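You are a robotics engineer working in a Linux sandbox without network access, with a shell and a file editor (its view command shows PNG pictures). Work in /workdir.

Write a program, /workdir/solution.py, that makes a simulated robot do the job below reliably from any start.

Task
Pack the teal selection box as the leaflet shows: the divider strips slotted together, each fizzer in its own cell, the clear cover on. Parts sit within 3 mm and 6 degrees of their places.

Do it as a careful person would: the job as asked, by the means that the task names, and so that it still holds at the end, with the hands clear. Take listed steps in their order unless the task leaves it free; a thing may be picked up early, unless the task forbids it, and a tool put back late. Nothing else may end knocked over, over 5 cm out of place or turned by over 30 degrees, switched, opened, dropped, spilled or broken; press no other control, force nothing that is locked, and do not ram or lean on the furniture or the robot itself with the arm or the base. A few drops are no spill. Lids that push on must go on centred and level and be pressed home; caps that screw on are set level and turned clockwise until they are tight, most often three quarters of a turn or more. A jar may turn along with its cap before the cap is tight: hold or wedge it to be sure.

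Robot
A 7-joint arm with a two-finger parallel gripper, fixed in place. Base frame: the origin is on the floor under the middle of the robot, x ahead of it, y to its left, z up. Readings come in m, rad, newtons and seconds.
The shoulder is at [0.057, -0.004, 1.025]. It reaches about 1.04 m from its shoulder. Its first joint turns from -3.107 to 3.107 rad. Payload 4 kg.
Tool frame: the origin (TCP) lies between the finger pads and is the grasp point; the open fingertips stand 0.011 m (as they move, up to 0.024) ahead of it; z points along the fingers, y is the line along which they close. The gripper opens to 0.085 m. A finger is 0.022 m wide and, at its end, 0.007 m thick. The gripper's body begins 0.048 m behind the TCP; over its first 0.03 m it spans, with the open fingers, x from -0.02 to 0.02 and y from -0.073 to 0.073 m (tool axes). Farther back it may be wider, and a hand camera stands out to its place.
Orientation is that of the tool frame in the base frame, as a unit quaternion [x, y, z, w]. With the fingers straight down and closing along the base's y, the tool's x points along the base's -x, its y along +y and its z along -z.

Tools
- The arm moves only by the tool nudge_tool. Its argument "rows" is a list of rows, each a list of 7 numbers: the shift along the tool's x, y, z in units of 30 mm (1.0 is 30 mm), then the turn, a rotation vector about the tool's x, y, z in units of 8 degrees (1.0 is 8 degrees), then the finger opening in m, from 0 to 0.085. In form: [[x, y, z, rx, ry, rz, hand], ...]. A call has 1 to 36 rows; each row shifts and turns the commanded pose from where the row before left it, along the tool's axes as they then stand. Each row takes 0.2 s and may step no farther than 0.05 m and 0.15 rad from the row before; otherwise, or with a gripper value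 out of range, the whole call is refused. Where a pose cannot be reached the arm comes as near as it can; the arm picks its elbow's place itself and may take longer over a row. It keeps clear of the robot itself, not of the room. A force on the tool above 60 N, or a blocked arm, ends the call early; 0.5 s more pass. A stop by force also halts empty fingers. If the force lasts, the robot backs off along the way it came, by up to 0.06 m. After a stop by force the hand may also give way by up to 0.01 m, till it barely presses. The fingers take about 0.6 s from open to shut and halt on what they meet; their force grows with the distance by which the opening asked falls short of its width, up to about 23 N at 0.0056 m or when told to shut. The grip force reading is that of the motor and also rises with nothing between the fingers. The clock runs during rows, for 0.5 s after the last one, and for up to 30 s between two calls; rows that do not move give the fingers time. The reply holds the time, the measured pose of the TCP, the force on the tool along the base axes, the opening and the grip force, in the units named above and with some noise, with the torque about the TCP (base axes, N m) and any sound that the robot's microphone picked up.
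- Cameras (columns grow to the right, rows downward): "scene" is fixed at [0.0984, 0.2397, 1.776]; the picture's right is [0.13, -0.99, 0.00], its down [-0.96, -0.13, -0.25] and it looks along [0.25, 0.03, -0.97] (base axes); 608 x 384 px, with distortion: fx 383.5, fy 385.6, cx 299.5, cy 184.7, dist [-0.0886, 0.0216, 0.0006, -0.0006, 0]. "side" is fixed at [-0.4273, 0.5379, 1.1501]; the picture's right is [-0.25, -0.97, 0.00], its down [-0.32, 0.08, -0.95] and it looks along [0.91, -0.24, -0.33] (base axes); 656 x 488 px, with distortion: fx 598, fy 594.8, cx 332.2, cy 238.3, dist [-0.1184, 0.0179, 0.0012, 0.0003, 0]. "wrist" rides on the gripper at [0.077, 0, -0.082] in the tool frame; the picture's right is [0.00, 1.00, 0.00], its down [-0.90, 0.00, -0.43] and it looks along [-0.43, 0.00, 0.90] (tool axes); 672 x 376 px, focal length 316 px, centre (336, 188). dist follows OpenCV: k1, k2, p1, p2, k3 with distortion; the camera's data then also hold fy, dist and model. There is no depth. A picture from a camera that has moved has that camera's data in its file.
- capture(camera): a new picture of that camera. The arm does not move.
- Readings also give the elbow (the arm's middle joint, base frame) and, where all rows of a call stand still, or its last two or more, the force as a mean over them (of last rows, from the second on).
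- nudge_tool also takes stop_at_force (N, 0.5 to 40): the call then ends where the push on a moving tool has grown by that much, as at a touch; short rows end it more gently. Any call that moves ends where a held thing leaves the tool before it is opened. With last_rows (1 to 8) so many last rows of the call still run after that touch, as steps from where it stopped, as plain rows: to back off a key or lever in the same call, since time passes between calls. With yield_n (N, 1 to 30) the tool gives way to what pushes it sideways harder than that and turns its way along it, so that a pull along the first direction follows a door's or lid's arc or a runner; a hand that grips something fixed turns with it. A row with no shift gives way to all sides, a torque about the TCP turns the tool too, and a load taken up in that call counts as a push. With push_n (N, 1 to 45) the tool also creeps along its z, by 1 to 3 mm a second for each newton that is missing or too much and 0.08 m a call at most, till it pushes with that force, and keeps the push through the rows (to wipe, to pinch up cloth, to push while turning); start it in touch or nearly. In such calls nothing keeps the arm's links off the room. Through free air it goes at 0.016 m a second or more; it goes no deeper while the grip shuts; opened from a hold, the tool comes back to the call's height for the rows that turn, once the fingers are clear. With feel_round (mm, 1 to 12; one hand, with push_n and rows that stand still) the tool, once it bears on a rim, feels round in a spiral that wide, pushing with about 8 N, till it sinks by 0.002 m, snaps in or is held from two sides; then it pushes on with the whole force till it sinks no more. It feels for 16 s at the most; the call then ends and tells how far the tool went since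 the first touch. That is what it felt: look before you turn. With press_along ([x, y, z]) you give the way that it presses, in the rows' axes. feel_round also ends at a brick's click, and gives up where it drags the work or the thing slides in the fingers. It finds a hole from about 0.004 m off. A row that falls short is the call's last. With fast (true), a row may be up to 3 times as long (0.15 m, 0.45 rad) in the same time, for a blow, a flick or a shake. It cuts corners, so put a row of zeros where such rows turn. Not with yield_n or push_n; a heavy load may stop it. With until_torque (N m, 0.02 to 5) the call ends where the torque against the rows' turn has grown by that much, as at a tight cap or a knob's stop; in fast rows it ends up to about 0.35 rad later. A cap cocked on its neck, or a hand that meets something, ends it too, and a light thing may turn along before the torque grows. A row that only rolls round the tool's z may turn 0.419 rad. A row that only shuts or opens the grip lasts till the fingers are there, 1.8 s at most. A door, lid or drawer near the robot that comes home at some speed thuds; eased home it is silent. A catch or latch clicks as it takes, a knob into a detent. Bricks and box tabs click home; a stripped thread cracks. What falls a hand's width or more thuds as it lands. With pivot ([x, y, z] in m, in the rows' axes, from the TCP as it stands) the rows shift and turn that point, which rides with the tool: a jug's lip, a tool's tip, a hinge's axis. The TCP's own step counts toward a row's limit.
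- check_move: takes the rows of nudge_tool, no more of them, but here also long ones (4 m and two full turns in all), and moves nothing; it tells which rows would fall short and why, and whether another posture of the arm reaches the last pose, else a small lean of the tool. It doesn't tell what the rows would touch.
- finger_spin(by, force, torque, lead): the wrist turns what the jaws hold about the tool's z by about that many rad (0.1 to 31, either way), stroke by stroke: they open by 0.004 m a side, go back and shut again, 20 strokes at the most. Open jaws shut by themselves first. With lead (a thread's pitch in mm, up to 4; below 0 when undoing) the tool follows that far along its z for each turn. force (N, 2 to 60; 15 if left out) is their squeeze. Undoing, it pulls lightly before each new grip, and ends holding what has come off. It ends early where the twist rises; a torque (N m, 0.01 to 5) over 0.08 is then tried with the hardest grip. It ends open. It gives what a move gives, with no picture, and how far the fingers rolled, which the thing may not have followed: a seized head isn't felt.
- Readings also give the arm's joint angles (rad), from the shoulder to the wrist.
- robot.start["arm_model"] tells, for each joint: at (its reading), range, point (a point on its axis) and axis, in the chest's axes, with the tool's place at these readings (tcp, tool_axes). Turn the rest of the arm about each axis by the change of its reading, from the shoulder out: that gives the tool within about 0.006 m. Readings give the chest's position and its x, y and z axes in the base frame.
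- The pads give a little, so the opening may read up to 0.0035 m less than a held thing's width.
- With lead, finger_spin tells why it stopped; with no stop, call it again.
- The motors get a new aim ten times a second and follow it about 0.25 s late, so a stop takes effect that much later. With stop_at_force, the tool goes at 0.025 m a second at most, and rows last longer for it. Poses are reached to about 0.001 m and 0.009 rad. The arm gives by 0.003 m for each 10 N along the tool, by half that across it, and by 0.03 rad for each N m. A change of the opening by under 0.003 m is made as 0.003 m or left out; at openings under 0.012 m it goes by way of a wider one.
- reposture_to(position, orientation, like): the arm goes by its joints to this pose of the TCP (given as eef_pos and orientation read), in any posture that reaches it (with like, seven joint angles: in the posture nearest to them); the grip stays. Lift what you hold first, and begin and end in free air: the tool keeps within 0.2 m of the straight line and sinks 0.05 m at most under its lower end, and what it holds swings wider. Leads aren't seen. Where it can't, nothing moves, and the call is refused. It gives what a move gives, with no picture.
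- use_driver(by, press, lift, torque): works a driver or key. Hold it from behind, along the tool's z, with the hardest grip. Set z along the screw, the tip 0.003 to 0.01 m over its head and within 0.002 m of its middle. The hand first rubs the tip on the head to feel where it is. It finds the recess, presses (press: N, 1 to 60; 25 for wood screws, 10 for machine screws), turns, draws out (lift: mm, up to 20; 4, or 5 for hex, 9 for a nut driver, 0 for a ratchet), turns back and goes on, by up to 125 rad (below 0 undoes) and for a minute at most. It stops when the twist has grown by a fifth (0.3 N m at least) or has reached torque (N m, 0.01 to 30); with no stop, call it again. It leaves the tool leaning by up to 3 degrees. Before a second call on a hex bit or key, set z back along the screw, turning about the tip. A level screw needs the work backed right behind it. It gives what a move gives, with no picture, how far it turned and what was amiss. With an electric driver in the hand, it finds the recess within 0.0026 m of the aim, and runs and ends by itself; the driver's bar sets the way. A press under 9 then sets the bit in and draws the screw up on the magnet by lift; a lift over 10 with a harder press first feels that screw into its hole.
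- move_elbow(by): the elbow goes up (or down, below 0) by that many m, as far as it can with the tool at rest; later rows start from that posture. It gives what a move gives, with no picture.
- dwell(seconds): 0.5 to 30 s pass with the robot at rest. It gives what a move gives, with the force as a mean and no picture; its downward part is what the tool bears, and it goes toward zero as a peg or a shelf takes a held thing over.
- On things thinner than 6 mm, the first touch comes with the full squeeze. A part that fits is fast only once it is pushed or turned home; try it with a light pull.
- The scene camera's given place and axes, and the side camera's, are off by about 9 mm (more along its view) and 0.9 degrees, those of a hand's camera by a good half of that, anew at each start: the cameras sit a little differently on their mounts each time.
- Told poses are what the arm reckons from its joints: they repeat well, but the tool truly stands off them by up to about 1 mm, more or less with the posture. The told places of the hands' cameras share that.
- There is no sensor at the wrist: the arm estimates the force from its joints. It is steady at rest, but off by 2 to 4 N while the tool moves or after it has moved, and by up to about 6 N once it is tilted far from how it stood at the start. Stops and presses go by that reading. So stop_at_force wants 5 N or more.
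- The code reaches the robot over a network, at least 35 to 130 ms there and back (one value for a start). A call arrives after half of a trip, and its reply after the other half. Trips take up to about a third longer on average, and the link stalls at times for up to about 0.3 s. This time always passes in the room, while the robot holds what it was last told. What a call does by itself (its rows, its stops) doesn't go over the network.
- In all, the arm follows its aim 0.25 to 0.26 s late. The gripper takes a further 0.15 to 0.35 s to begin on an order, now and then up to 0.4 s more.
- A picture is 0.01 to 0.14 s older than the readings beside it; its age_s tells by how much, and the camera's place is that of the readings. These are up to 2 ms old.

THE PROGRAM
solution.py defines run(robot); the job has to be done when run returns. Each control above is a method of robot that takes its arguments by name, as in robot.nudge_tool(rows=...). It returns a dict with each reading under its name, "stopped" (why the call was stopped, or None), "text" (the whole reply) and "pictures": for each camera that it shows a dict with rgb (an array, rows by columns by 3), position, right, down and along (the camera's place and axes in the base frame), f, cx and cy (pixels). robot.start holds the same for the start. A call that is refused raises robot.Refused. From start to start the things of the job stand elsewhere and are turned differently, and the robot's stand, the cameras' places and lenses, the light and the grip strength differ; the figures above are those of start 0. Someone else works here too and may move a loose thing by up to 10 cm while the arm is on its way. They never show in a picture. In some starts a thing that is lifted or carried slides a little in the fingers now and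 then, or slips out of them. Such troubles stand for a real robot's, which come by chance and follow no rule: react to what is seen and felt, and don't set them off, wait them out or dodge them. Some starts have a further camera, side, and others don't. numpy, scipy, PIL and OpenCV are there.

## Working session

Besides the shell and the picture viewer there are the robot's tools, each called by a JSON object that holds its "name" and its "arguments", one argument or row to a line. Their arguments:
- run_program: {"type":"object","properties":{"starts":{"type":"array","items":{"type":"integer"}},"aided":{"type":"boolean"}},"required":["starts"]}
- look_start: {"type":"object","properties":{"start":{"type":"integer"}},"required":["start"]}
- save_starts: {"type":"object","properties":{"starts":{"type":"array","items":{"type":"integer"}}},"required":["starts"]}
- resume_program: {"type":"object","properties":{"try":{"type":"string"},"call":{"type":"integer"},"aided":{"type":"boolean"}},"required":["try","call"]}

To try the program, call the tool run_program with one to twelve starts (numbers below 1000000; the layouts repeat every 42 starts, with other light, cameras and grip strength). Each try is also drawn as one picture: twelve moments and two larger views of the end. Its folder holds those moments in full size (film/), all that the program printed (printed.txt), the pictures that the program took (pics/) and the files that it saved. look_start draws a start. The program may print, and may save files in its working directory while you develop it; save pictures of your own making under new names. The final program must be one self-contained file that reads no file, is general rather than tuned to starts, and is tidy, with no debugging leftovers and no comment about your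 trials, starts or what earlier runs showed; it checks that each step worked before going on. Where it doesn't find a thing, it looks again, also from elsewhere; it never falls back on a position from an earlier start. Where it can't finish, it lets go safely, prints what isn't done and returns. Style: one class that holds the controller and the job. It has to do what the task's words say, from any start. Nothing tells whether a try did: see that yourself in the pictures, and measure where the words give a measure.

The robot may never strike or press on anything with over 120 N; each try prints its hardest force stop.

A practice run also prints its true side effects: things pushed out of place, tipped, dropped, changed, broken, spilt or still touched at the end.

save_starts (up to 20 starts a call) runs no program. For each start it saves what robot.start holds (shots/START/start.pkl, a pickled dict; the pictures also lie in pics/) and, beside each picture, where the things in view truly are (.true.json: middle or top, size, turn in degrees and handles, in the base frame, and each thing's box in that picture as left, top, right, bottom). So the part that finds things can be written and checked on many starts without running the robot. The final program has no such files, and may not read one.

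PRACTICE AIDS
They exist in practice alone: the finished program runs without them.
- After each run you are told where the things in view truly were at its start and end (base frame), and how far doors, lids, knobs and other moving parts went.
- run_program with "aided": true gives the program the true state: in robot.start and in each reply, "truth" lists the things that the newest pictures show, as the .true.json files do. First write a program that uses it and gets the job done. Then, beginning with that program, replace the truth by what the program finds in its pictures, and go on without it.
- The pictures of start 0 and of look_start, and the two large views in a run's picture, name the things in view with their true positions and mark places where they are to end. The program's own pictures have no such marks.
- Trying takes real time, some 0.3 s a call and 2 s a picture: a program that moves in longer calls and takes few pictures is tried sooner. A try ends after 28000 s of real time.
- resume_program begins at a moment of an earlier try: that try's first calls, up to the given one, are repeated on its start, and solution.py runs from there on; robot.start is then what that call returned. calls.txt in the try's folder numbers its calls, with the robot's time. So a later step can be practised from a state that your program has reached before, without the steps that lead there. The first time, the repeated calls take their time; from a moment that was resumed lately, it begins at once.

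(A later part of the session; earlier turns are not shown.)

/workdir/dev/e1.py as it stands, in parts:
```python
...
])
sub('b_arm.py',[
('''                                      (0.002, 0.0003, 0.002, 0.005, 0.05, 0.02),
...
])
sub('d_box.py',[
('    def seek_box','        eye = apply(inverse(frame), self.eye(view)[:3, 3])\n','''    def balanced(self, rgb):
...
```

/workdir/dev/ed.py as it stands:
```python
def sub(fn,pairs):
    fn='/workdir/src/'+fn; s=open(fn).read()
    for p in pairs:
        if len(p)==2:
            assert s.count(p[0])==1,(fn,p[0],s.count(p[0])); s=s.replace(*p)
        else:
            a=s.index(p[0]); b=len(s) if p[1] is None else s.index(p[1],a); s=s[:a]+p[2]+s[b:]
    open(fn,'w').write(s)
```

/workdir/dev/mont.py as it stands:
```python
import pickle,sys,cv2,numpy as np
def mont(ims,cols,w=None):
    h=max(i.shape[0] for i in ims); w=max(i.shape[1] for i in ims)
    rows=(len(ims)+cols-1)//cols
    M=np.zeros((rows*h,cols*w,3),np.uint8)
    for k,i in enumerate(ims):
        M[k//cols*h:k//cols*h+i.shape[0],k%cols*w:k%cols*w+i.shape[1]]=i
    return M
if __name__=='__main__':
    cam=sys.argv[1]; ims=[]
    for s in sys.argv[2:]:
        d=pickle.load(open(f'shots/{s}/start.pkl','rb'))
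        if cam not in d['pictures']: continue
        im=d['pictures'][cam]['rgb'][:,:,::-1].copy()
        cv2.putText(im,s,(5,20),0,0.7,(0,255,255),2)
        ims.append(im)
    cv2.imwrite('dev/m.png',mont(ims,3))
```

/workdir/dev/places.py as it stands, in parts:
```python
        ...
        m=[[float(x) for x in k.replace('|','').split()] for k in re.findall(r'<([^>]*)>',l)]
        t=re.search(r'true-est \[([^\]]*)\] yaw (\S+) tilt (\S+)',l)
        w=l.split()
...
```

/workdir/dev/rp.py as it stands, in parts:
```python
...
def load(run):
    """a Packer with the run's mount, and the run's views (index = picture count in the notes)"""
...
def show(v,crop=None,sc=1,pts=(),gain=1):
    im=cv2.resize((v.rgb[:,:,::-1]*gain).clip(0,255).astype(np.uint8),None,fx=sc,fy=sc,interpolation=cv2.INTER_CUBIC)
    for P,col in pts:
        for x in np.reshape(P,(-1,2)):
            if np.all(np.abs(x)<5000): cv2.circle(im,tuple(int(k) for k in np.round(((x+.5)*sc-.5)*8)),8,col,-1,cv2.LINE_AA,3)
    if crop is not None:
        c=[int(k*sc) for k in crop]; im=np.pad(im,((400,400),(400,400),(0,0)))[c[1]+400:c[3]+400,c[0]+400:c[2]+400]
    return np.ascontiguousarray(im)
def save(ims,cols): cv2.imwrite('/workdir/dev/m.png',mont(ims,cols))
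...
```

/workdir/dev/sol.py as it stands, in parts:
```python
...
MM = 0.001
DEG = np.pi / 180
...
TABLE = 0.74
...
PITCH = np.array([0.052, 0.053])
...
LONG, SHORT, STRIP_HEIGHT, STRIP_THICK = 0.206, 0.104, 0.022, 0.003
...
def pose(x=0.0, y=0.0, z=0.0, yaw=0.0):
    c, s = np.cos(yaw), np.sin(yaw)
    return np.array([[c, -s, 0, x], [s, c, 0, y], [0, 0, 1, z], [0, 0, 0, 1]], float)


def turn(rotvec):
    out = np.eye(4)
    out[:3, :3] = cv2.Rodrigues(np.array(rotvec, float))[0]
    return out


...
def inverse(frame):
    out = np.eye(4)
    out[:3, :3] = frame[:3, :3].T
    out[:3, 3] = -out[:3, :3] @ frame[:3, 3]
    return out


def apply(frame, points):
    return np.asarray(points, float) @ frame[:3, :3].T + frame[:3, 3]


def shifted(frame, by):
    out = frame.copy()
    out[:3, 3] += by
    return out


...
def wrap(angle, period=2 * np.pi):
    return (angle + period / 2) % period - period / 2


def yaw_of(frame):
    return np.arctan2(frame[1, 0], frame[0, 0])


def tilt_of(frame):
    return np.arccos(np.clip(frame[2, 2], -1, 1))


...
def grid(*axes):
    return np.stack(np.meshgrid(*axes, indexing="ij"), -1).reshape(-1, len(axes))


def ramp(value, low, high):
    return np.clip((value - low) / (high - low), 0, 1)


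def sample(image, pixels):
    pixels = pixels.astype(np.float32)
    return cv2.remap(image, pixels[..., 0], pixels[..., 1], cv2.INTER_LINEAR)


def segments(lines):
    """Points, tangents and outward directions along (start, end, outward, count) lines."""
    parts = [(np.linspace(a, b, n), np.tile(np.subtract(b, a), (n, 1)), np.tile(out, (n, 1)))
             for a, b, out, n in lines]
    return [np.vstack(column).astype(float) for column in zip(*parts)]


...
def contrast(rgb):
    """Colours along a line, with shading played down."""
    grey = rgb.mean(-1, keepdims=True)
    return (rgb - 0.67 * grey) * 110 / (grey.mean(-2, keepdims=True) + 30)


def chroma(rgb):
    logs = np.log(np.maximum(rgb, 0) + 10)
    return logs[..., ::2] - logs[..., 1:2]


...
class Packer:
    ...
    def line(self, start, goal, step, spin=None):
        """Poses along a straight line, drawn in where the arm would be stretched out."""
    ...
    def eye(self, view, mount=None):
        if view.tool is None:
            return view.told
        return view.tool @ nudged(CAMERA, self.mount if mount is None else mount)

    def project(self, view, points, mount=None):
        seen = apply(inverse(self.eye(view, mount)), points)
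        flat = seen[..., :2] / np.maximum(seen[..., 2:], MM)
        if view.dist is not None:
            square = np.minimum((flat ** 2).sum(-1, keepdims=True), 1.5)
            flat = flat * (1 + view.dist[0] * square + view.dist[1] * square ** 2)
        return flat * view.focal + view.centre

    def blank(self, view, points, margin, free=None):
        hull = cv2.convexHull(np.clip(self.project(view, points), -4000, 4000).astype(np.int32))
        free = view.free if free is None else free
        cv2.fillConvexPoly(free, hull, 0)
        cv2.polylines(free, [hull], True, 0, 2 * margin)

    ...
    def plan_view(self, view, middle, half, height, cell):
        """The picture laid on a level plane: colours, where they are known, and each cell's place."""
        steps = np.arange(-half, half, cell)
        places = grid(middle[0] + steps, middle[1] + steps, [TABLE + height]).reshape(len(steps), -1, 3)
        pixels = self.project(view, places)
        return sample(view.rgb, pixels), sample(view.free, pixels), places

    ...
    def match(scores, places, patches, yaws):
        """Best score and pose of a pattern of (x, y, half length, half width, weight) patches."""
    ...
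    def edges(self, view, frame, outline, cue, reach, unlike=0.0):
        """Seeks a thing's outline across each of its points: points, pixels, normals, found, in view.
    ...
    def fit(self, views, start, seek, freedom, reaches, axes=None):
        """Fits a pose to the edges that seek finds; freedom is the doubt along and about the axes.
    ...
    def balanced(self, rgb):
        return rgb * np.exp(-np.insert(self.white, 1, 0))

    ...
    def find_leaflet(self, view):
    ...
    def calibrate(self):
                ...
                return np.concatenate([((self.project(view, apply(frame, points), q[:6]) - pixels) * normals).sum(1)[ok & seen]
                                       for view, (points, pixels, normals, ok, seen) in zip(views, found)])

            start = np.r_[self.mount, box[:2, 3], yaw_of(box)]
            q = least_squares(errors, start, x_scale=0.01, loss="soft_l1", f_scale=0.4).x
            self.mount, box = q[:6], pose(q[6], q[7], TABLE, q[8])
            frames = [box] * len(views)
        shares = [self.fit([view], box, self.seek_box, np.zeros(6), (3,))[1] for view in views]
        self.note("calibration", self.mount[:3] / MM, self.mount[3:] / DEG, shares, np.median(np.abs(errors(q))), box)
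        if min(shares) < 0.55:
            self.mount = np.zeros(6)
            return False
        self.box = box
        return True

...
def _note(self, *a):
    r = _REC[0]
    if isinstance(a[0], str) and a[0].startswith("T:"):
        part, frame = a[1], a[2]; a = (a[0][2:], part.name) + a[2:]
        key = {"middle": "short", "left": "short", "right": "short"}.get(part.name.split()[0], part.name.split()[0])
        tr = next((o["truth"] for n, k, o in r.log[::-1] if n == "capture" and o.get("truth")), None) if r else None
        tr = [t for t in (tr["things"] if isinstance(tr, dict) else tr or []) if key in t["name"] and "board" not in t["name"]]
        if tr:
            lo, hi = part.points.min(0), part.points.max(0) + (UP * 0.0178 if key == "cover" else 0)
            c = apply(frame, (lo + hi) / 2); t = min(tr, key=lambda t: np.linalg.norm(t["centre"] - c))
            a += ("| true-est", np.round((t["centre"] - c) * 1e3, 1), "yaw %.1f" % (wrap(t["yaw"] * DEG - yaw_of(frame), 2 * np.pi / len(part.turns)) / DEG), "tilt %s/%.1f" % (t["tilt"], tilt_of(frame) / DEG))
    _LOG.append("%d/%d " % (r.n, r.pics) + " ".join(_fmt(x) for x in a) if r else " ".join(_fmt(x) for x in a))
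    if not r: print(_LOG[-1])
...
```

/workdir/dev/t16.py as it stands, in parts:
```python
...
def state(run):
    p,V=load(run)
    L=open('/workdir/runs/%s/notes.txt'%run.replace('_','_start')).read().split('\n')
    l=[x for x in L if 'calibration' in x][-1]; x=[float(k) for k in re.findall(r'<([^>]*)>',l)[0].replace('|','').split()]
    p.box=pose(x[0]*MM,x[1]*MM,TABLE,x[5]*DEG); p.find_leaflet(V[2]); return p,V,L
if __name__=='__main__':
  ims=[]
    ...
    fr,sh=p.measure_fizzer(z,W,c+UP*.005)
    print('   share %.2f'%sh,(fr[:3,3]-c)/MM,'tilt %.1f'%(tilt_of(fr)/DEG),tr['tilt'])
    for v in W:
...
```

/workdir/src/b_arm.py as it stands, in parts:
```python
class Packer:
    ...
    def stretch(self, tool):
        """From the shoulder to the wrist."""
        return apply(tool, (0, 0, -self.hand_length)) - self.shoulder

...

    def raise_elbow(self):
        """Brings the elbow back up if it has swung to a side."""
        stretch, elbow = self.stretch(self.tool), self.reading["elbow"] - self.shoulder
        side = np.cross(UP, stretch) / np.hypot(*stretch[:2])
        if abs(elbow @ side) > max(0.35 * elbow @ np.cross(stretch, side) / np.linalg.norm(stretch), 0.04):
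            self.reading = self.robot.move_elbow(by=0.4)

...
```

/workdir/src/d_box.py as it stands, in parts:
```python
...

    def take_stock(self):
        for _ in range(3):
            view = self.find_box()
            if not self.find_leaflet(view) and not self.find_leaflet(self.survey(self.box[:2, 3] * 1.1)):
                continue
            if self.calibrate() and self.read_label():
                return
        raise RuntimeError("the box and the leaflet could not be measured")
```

{"name": "run_program", "arguments": {
  "starts": [1006],
  "aided": true
}}

```text
start 1006: the program ran to its end; ended at 7 s after 1 calls; force stops 0; side effects: none; picture: runs/022_start1006/film.png
truly, at the start (base frame, m): selection box middle [0.589, 0.35, 0.754], turned -34.0 degrees; long divider strip middle [0.751, 0.116, 0.758], turned -47.0 degrees; selection box cover middle [0.809, 0.169, 0.774], turned -47.0 degrees; short divider strip middle [0.693, 0.145, 0.758], turned -47.0 degrees; short divider strip middle [0.775, 0.055, 0.758], turned -47.0 degrees; short divider strip middle [0.717, 0.085, 0.758], turned -47.0 degrees; heart fizzer middle [0.39, 0.504, 0.763], turned -42.0 degrees; star fizzer middle [0.495, 0.526, 0.763], turned -42.0 degrees; egg fizzer middle [0.282, 0.562, 0.763], turned 23.0 degrees; round fizzer middle [0.316, 0.495, 0.76], turned -155.0 degrees; clover fizzer middle [0.355, 0.702, 0.762], turned 125.0 degrees; flower fizzer middle [0.441, 0.445, 0.763], turned 168.0 degrees; square fizzer middle [0.335, 0.626, 0.763], turned -10.0 degrees; hexagon fizzer middle [0.386, 0.583, 0.763], turned -57.0 degrees; strip and cover board middle [0.78, 0.143, 0.748], turned -47.0 degrees
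truly, at the end (base frame, m): selection box middle [0.589, 0.35, 0.754], turned -34.0 degrees; long divider strip middle [0.751, 0.116, 0.758], turned -47.0 degrees; selection box cover middle [0.809, 0.169, 0.774], turned -47.0 degrees; short divider strip middle [0.693, 0.145, 0.758], turned -47.0 degrees; short divider strip middle [0.775, 0.055, 0.758], turned -47.0 degrees; short divider strip middle [0.717, 0.085, 0.758], turned -47.0 degrees; heart fizzer middle [0.39, 0.504, 0.763], turned -42.0 degrees; star fizzer middle [0.495, 0.526, 0.763], turned -42.0 degrees; egg fizzer middle [0.282, 0.562, 0.763], turned 23.0 degrees; round fizzer middle [0.316, 0.495, 0.76], turned -155.0 degrees; clover fizzer middle [0.355, 0.702, 0.762], turned 125.0 degrees; flower fizzer middle [0.441, 0.445, 0.763], turned 168.0 degrees; square fizzer middle [0.335, 0.626, 0.763], turned -10.0 degrees; hexagon fizzer middle [0.386, 0.583, 0.763], turned -57.0 degrees; strip and cover board middle [0.78, 0.143, 0.748], turned -47.0 degrees
start [ 2.29 -0.8   1.42  1.63  0.79  1.64  2.27] [ 0.27 -0.22  1.32] [0.463 0.027 1.037] 0.0 None
time_s: 7.3
eef_pos: [0.4632, 0.0268, 1.0374]
orientation: [0.002, 1.0, -0.001, 0.0]
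ft_force: [-0.3, 0.7, 0.9]
moment: [0.03, -0.07, -0.09]
grip_width: 0.0851
finger_force: 0.1
joint angles: [-0.302, 0.283, -0.483, 1.592, 0.136, 1.3, 2.937]
elbow: [0.167, -0.0401, 1.4299]
chest position: [0.0, -0.0001, 1.0247]
chest axes: [[1.0, 0.0, 0.0], [0.0, 1.0, 0.0], [0.0, 0.0, 1.0]]
after [-0.3   0.28 -0.48  1.59  0.14  1.3   2.94] [ 0.17 -0.04  1.43] [0.463 0.027 1.037] 7.3 None
raised [-0.3   0.28 -0.48  1.59  0.14  1.3   2.94] [ 0.17 -0.04  1.43] [0.463 0.027 1.037] 7.3 None
real 9 s, cpu 0 s, 0 pictures
```

```bash
cd /workdir/dev; python3 - <<'E'
from ed import sub
sub('b_arm.py',[('''    def raise_elbow(self):''','''    def face_work(self):
        """Turns the shoulder round if the arm reaches over backwards, which leaves its first joint no room."""
        joints = self.reading["joint angles"]
        if joints[1] < 0:
            bearing = float(np.arctan2(*self.stretch(self.tool)[1::-1]))
            self.reading = self.robot.reposture_to(position=self.reading["eef_pos"], orientation=self.reading["orientation"],
                                                   like=[bearing, 0.4, 0, joints[3], 0, 1.3, joints[6]])
            self.aimed = self.tool

    def raise_elbow(self):''')])
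sub('d_box.py',[('''    def take_stock(self):
''','''    def take_stock(self):
        self.face_work()
''')])
E
cat > dv.py <<'E'
from rp import *
ims=[]
for s in sys.argv[1:]:
    p,V=load('021_'+s); print(s,[l for l in open('/workdir/runs/021_start%s/notes.txt'%s) if 'LIES' in l or 'EMUL' in l])
    for v in (V[-3],V[-2]):
        im=show(v); cv2.putText(im,s,(5,20),0,.7,(0,255,255),2); ims.append(im)
save(ims,2)
E
python3 dv.py 1003 1005 1019 1021 1027; cp m.png m1.png; python3 dv.py 1028 1026 1038 1004 1052 1068
```

```text
1003 ['36/13 EMULATED 0 6\n', '39/14 LIES long divider strip [618.00 308.00 783.00] -45.00 16\n']
1005 ['36/13 EMULATED 0 8\n', '39/14 LIES long divider strip [522.00 296.00 774.00] -44.00 11\n']
1019 ['36/13 EMULATED 0 4\n', '39/14 LIES long divider strip [681.00 141.00 759.00] -46.00 0\n']
1021 ['36/13 EMULATED 0 7\n', '39/14 LIES long divider strip [545.00 270.00 775.00] -43.00 11\n']
1027 ['36/13 EMULATED 0 5\n', '39/14 LIES long divider strip [566.00 135.00 784.00] -47.00 90\n']
1028 ['58/19 EMULATED 1 6\n', '61/20 LIES short divider strip [543.00 262.00 754.00] -21.00 88\n']
1026 ['59/19 EMULATED 1 8\n', '62/20 LIES short divider strip [559.00 337.00 779.00] 3.00 0\n']
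1038 ['60/19 EMULATED 1 3\n', '63/20 LIES short divider strip [626.00 164.00 764.00] -40.00 6\n']
1004 ['83/25 EMULATED 2 5\n', '86/26 LIES short divider strip [622.00 96.00 757.00] -49.00 90\n']
1052 ['102/31 EMULATED 3 6\n', '105/32 LIES short divider strip [541.00 239.00 754.00] -17.00 87\n']
1068 ['104/31 EMULATED 3 7\n', '107/32 LIES short divider strip [577.00 291.00 754.00] -41.00 73\n']
```

View /workdir/dev/m1.png

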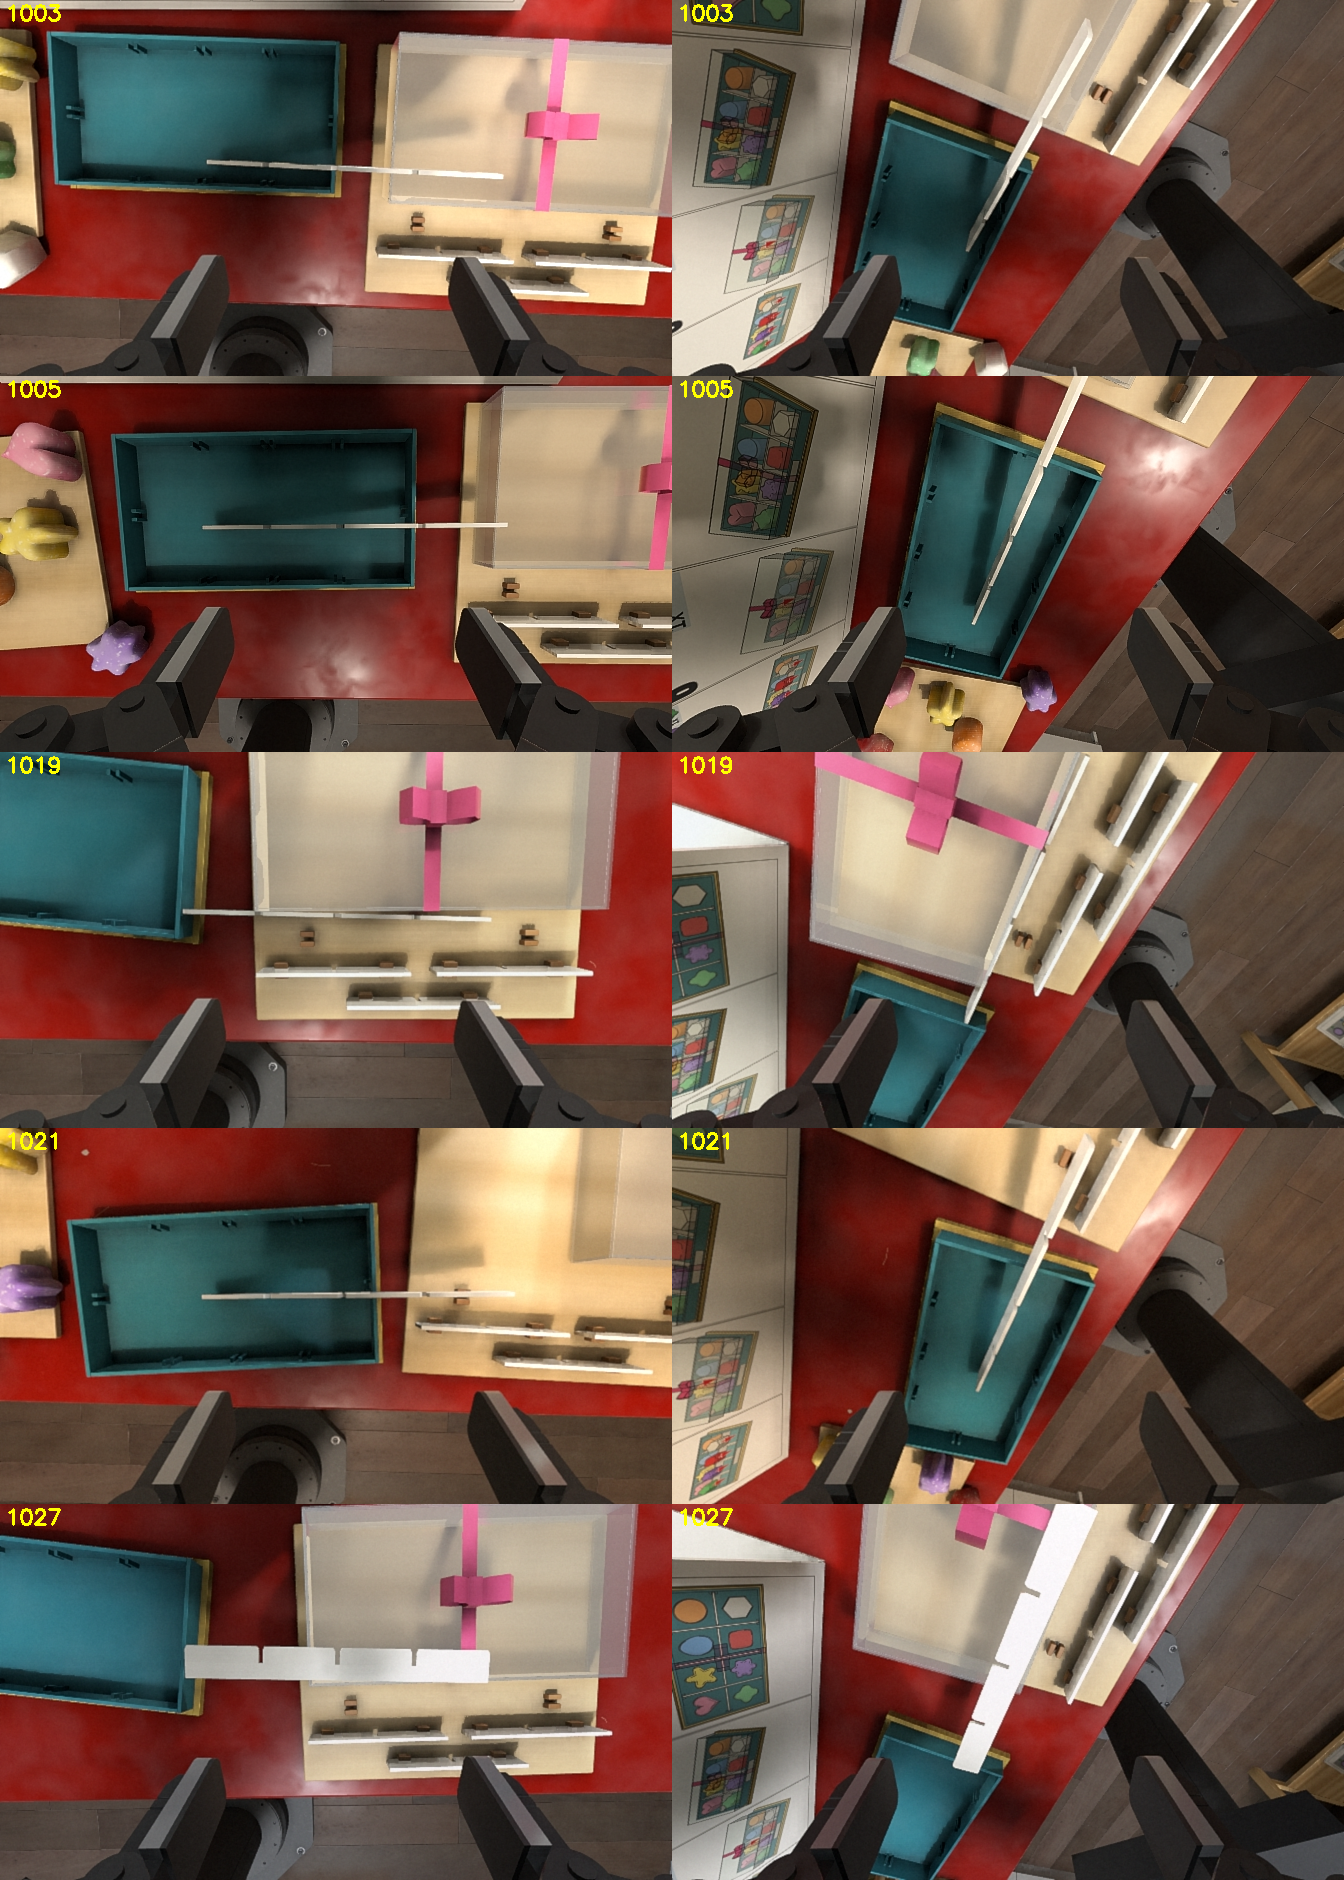

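View /workdir/dev/m.png

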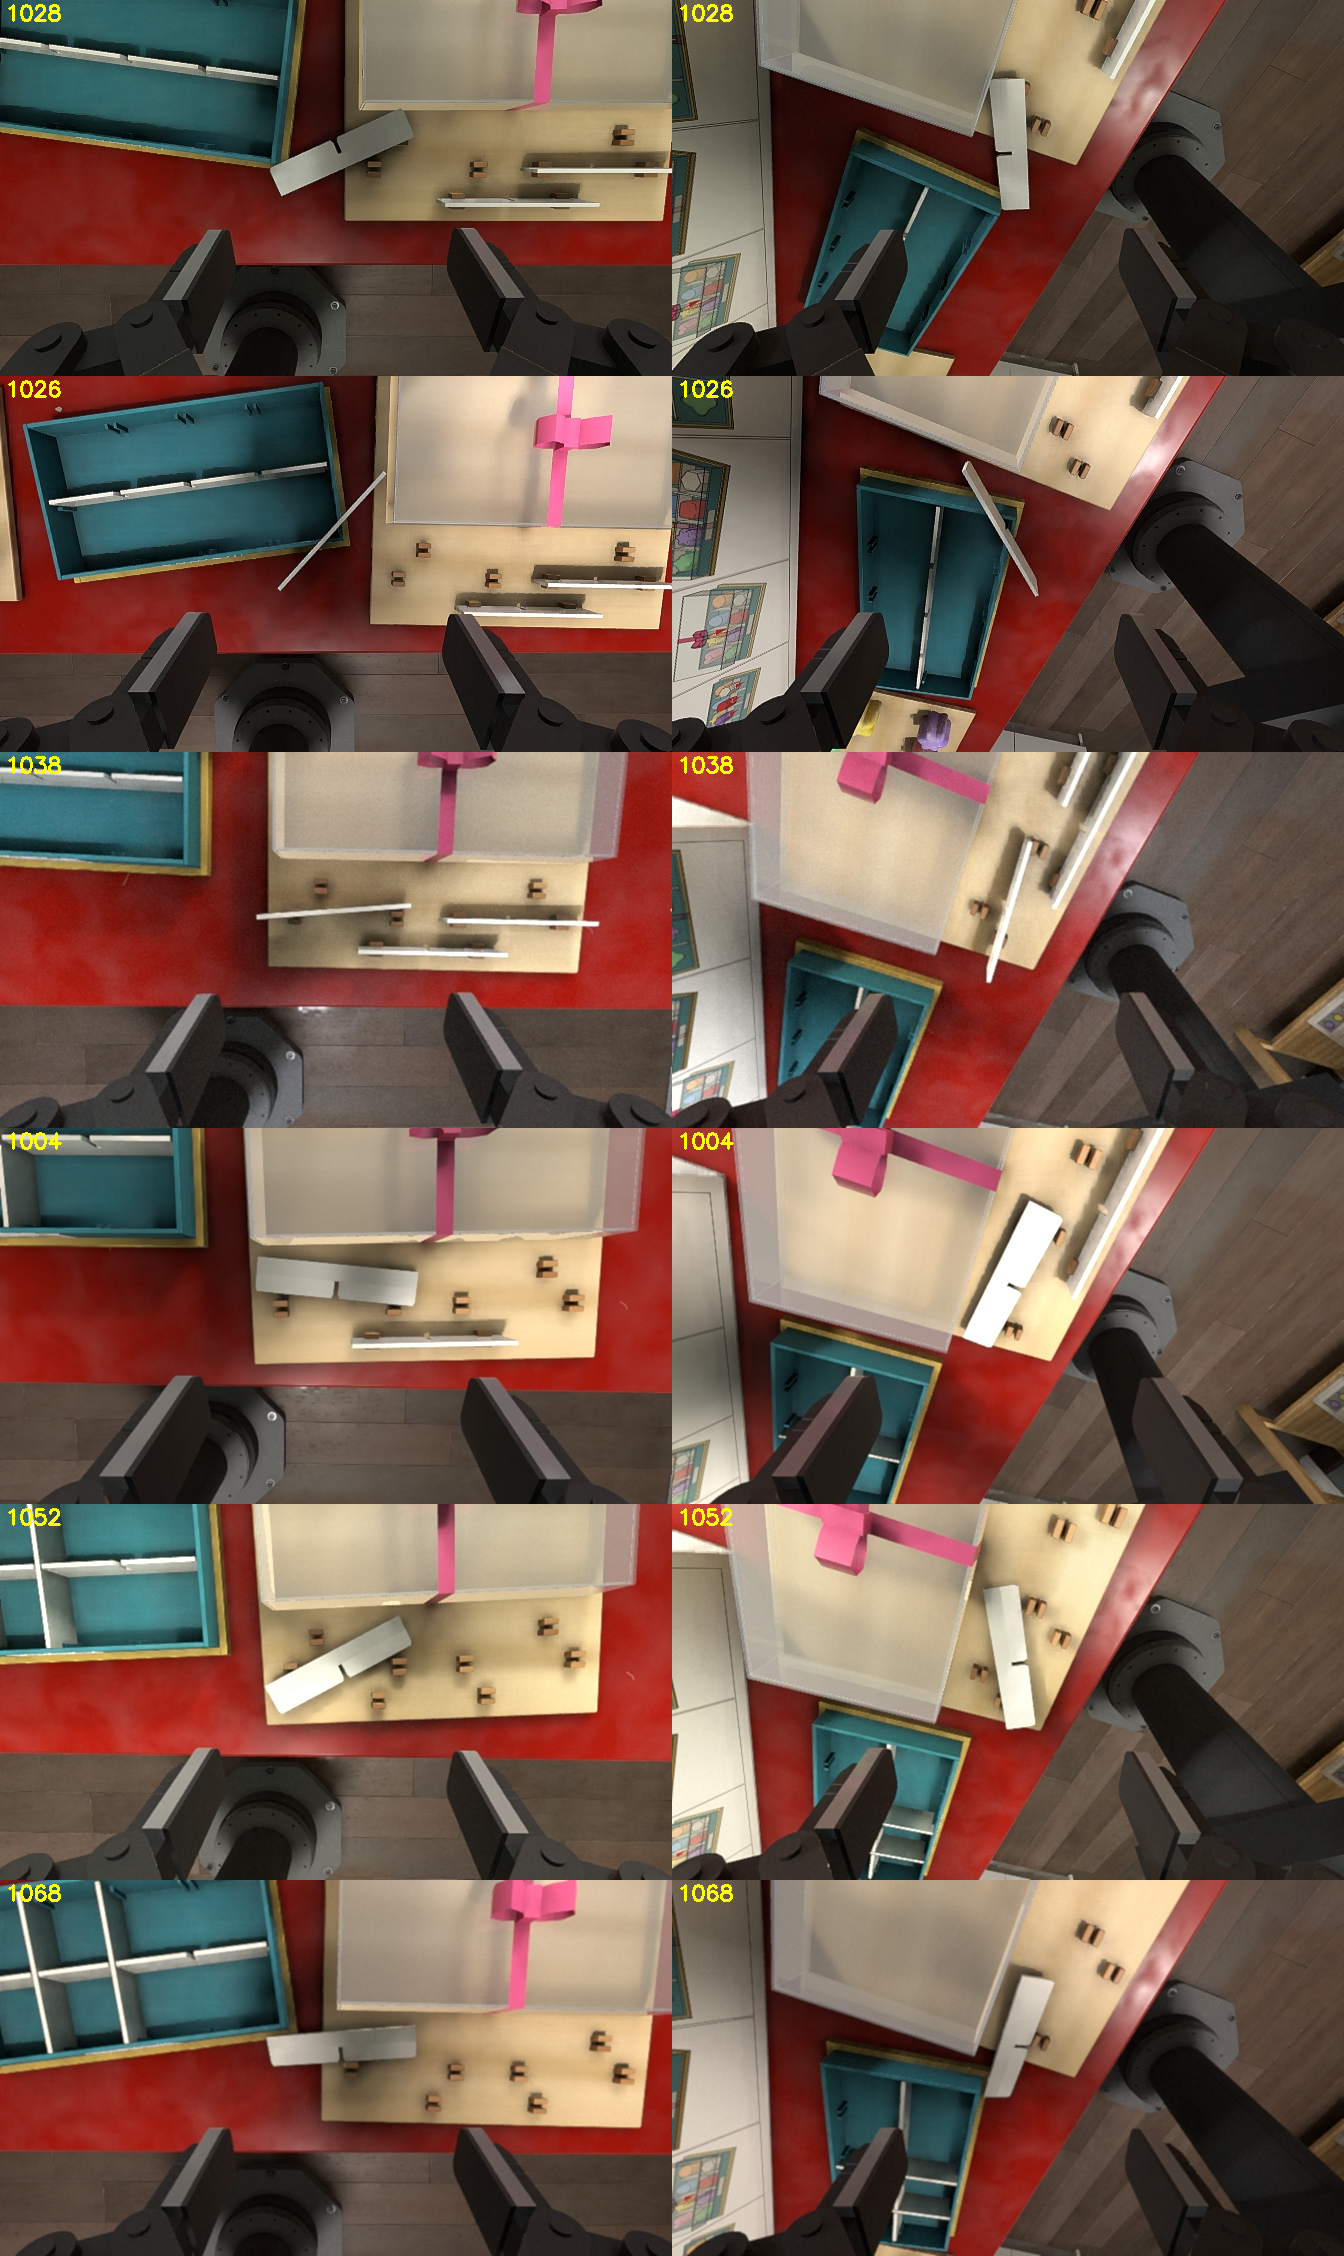

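```bash
cd /workdir/dev; cat > drops.py <<'E'
from rp import *
import re
DROPS='1003 1005 1019 1021 1027 1028 1026 1038 1004 1052 1068'.split()
def poses(l):
    out=[]
    for t in re.findall(r'<([^>]*)>',l):
        x=np.array([float(k) for k in t.replace('|','').split()]); f=turn(x[3:]*DEG); f[:3,3]=x[:3]*MM; out.append(f)
    return out
def drop(s,run='021'):
    p,V=load(run+'_'+s); L=open('/workdir/runs/%s_start%s/notes.txt'%(run,s)).read().split('\n')
    box,leaf,home,lost,cover=poses([l for l in L if 'STATE' in l][0]); p.box=poses([l for l in L if 'calibration' in l][-1])[0]; p.find_leaflet(V[2]); p.box=box
    k=int([l for l in L if 'EMULATED' in l][0].split()[2]); rack=poses([l for l in L if ' rack ' in l][0])[0]
    for i,st in enumerate(p.strips):
        st.home=rack@pose(*st.rack); st.frame=box@st.place if i<k else st.home; st.packed=i<k
    p.strips[k].frame=lost; p.cover.frame=cover
    l=[l for l in L if 'LIES' in l][0]; c=np.array([float(x) for x in re.findall(r'\[([^\]]*)\]',l)[0].split()])*MM
    return p,V,p.strips[k],(c,*[float(x) for x in l.split()[-2:]])
if __name__=='__main__':
    ims=[]
    for s in '1003 1019 1027 1021 1004 1052'.split():
        p,V,st,tr=drop(s); v=V[-4]; rgb=cv2.GaussianBlur(v.rgb,(0,0),0.7)
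        d=np.linalg.norm(chroma(rgb)-p.white,axis=2)
        like=ramp(d,0.25,0.08)*ramp(rgb.min(-1),35,60)
        ims+= [show(v),cv2.cvtColor((like*255).astype(np.uint8),cv2.COLOR_GRAY2BGR)]; print(s,p.white)
    save(ims,2)
E
python3 drops.py
```

```text
1003 [ 0.024 -0.082]
1019 [ 0.026 -0.079]
1027 [ 0.012 -0.017]
1021 [ 0.099 -0.144]
1004 [ 0.    -0.023]
1052 [ 0.023 -0.087]
```

View /workdir/dev/m.png

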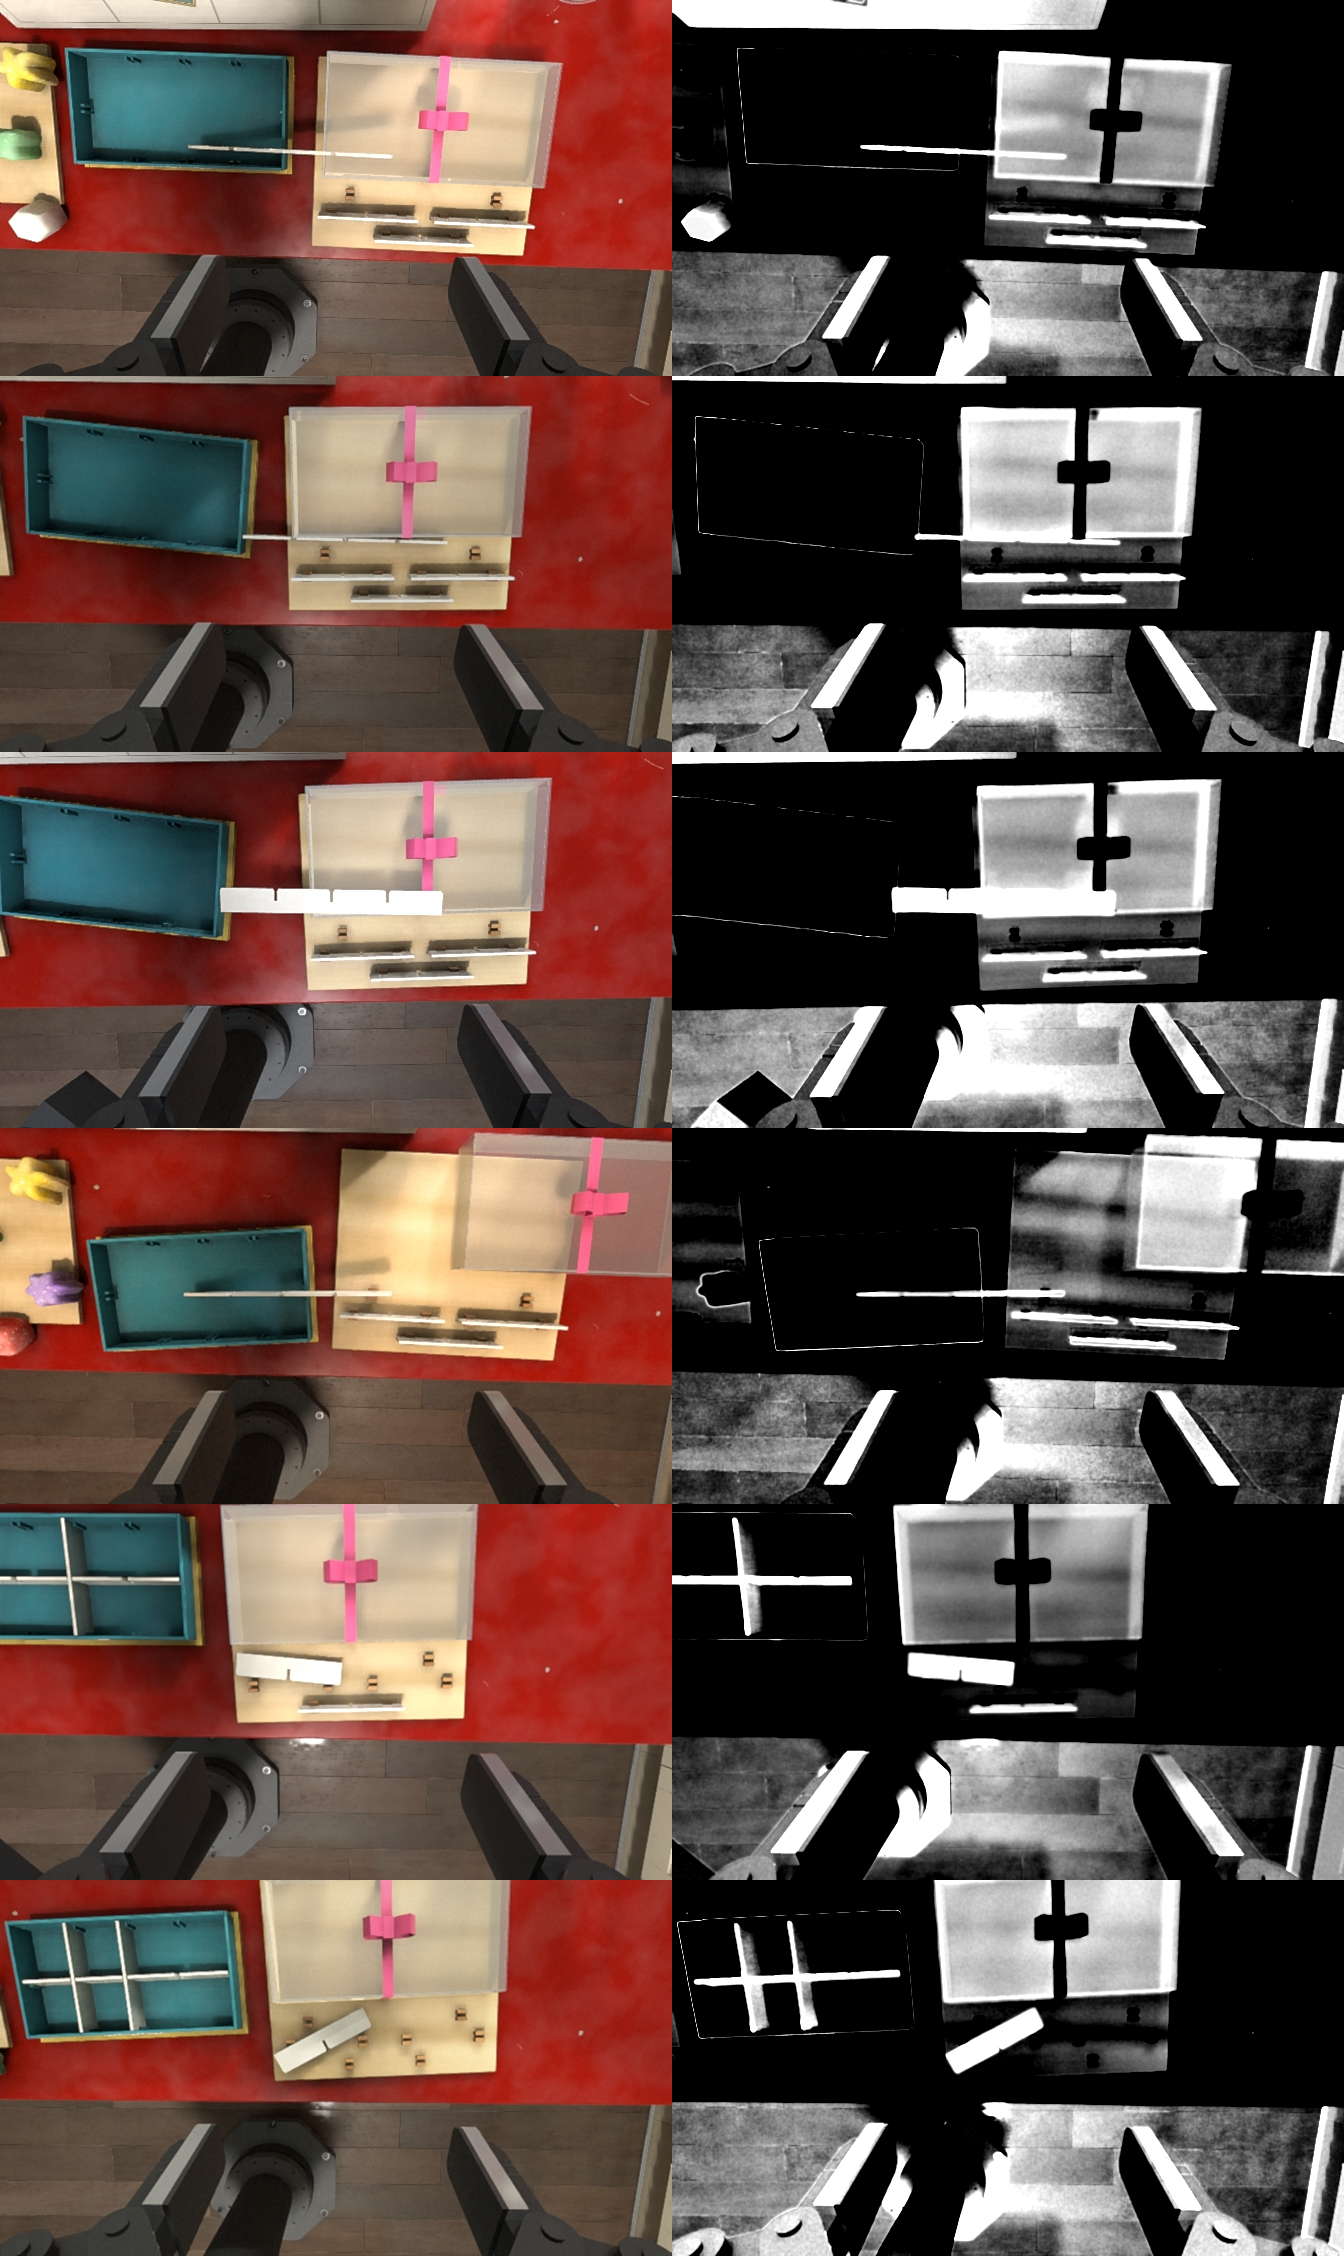

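```bash
cd /workdir/dev; cat > t20.py <<'E'
from drops import *
def block_outline(block, eye):
    """The edges of a block that bound it as seen from a point."""
    lines = []
    for axis, first, second in grid(range(3), (0, 1), (0, 1)):
        sides = np.roll((0, first, second), axis)
        out, span = (2 * sides - 1) * (1 - np.eye(3)[axis]), np.eye(3)[axis] * (block[1] - block[0])
        start = block[sides, (0, 1, 2)]
        if np.sum(out * (eye - start) > 0) == 1:
            lines.append((start + span * 0.04, start + span * 0.96, out, 4 + int(span.sum() / 0.006)))
    return segments(lines)
def paleness(self, rgb):
    return ramp(np.linalg.norm(chroma(rgb) - self.white, axis=-1), 0.24, 0.04) * ramp(rgb.min(-1), 25, 50)
def spot_strip(self, strip, view, middle, half):
    fits = []; a = strip.length / 2
    for height in (0.012, 0.035):
        rgb, free, places = self.plan_view(view, middle, half, height, 0.002)
        scores = paleness(self, rgb) ** 2 * free
        for b in (0.002, 0.005, 0.01):
            patches = [(0, 0, a, b, 1)] + [patch for s in (1, -1) for patch in ((0, s * (b + 0.005), a, 0.003, -0.4), (s * (a + 0.012), 0, 0.008, b, -0.1))]
            fits.append(self.match(scores, places, patches, np.arange(0, 180, 2) * DEG))
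    return max(fits, key=lambda fit: fit[0])
def seek_loose(self, strip, view, frame, reach):
    outline = block_outline(strip.points[[0, -1]], apply(inverse(frame), self.eye(view)[:3, 3]))
    return self.edges(view, frame, outline, lambda rgb: (contrast(self.balanced(rgb)), paleness(self, rgb)), reach, 0.5)
def mask(self, strip, view):
    for other in self.strips:
        if other is not strip: self.blank(view, apply(other.frame, other.points), 3)
    return view
def measure(self, strip, views, spot, eye):
    seek = partial(seek_loose, self, strip)
    ray = (spot[:3, 3] - eye) / (spot[2, 3] - eye[2])
    guesses = [shifted(spot, ray * (TABLE + h - spot[2, 3])) @ turn([0, pitch, 0]) @ turn([roll, 0, 0]) @ pose(z=STRIP_HEIGHT / 2)
               for h, pitch, roll in grid((0.008, 0.02, 0.032, 0.044), (-0.2, 0, 0.2), np.arange(4) * 45 * DEG)]
    freedom = (0.01, 0.01, 0.01, 0.2, 0.1, 0.05)
    fits = sorted((self.fit(views, g, seek, freedom, (18, 12, 8)) for g in guesses), key=lambda f: -f[1])
    fits = [self.fit(views, f, seek, freedom, (12, 8, 5, 3, 3)) for f, _ in fits[:8]]
    print('   ', np.round([f[1] for f in fits], 2))
    return max(fits, key=lambda f: f[1])
def slots(self, strip, views, frame):
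    xs = PITCH[0] * np.arange(-1, 2) if strip.length == LONG else [0]
    z = -0.005 if strip.length == LONG else 0.005 - STRIP_HEIGHT
    pts = apply(frame, grid(xs, [0], [z])[:, None] + np.outer((-0.006, 0, 0.006), (1, 0, 0)))
    return sum(np.linalg.norm(np.diff(sample(v.rgb, self.project(v, pts)), axis=1), axis=2).min(1).mean() for v in views)
if __name__=='__main__':
  ims=[]
  for s in sys.argv[1:] or DROPS:
    p,V,st,(c,yaw,tilt)=drop(s); t0=time.time()
    W=[mask(p,st,v) for v in V[-4:]]
    pt=np.r_[(st.frame[:2,3]+st.home[:2,3])/2,TABLE]
    sc,spot=spot_strip(p,st,W[0],pt,0.2); t1=time.time()
    print(s,'spot %.2f'%sc,(spot[:3,3]-c)/MM,'yaw %.1f'%(wrap(yaw_of(spot)-yaw*DEG,np.pi)/DEG),'%.1fs'%(t1-t0))
    fr,sh=measure(p,st,W[1:],spot,p.eye(W[0])[:3,3])
    fl=fr@pose(z=-STRIP_HEIGHT)@turn([np.pi,0,0]); a,b=slots(p,st,W[1:],fr),slots(p,st,W[1:],fl)
    if b>a: fr=fl
    print('    share %.2f'%sh,(apply(fr,(0,0,-0.011))-c)/MM,'yaw %.1f'%(wrap(yaw_of(fr)-yaw*DEG,np.pi)/DEG),'tilt %.1f / %d'%(tilt_of(fr)/DEG,tilt),'slots %.0f %.0f'%(max(a,b),min(a,b)),'%.1fs'%(time.time()-t1))
    v=W[2]; pts,px,n,ok,seen=seek_loose(p,st,v,fr,3)
    ims.append(show(v,None,1,[(p.project(v,apply(fr,pts))[seen],(255,0,0))]))
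  save(ims,3)
E
python3 t20.py; nproc
```

```text
1003 spot 0.81 [  0.6  -2.7 -31. ] yaw -1.0 3.3s
    [0.92 0.92 0.93 0.93 0.93 0.92 0.92 0.93]
    share 0.93 [ 0.532 -0.516  1.96 ] yaw -0.2 tilt 16.9 / 16 slots 228 48 1.4s
1005 spot 0.73 [95.1 61.8  1. ] yaw 0.0 3.8s
    [0.86 0.85 0.86 0.84 0.85 0.84 0.85 0.75]
    share 0.86 [77.089 65.68   2.223] yaw -2.0 tilt 157.0 / 11 slots 20 16 1.4s
1019 spot 0.64 [-0.7  -1.35 -7.  ] yaw 0.0 2.9s
    [0.73 0.73 0.73 0.73 0.73 0.73 0.73 0.73]
    share 0.73 [-1.849 -0.55  -1.342] yaw -0.0 tilt 0.7 / 0 slots 123 37 1.5s
1021 spot 0.60 [ -0.1  -1.4 -23. ] yaw -1.0 3.3s
    [0.91 0.91 0.91 0.91 0.91 0.91 0.91 0.91]
    share 0.91 [0.74  0.34  0.797] yaw 0.2 tilt 11.8 / 11 slots 243 62 1.7s
1027 spot 0.75 [-0.75  0.7  -9.  ] yaw -1.0 3.1s
    [0.91 0.91 0.91 0.91 0.91 0.91 0.91 0.91]
    share 0.91 [0.49  0.569 0.907] yaw 0.0 tilt 92.4 / 90 slots 586 9 1.7s
1028 spot 0.87 [ 0.759 -0.666 -2.   ] yaw -1.0 1.7s
    [0.94 0.93 0.94 0.93 0.93 0.94 0.94 0.93]
    share 0.94 [-0.105 -0.861  0.257] yaw 0.1 tilt 89.5 / 88 slots 669 22 1.1s
1026 spot 0.81 [ -6.389   1.855 -27.   ] yaw -1.0 1.7s
    [0.94 0.94 0.94 0.94 0.94 0.94 0.94 0.94]
    share 0.94 [-1.1    0.014  0.946] yaw -0.4 tilt 0.0 / 0 slots 203 14 1.2s
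1038 spot 0.94 [ -0.672  -1.624 -12.   ] yaw 0.0 2.3s
    [0.97 0.97 0.96 0.97 0.97 0.97 0.97 0.97]
    share 0.97 [-0.223  0.704  0.977] yaw -0.6 tilt 6.1 / 6 slots 17 6 1.7s
1004 spot 0.92 [ 0.42  -0.258 -5.   ] yaw -1.0 2.5s
    [0.93 0.93 0.93 0.93 0.93 0.93 0.93 0.93]
    share 0.93 [0.875 0.402 0.744] yaw -0.6 tilt 92.7 / 90 slots 597 27 1.7s
1052 spot 0.96 [-1.12  -0.565 -2.   ] yaw 1.0 1.9s
    [0.94 0.94 0.94 0.94 0.94 0.94 0.94 0.94]
    share 0.94 [-0.233 -0.625  0.311] yaw 0.2 tilt 83.9 / 87 slots 832 50 1.1s
1068 spot 0.95 [ 0.175 -1.793 -2.   ] yaw 1.0 1.7s
    [0.96 0.96 0.96 0.96 0.96 0.96 0.96 0.96]
    share 0.96 [-1.162 -0.705  0.762] yaw 0.7 tilt 71.8 / 73 slots 416 44 1.0s
2
```

```bash
cd /workdir/dev; cat > t21.py <<'E'
from drops import *
p,V,st,tr=drop('1068'); rack=p.strips[0].home; ims=[]
for v in V[-4:-2]:
    g=grid(np.arange(70,-30,-0.25)*-MM*-1-0.05+0.0,np.arange(-130,130,0.25)*MM,[-0.0145])[:,[1,0,2]].reshape(400,-1,3)
    im=sample(v.rgb,p.project(v,apply(rack,g)))[:,:,::-1].astype(np.uint8).copy()
    for x in range(-120,121,20): cv2.line(im,((x+130)*4,0),((x+130)*4,12),(0,0,0),1); cv2.putText(im,str(x),((x+130)*4-10,26),0,.4,(0,0,0),1)
    ims.append(im)
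save(ims,1)
E
python3 t21.py
```

```text
(no output)
```

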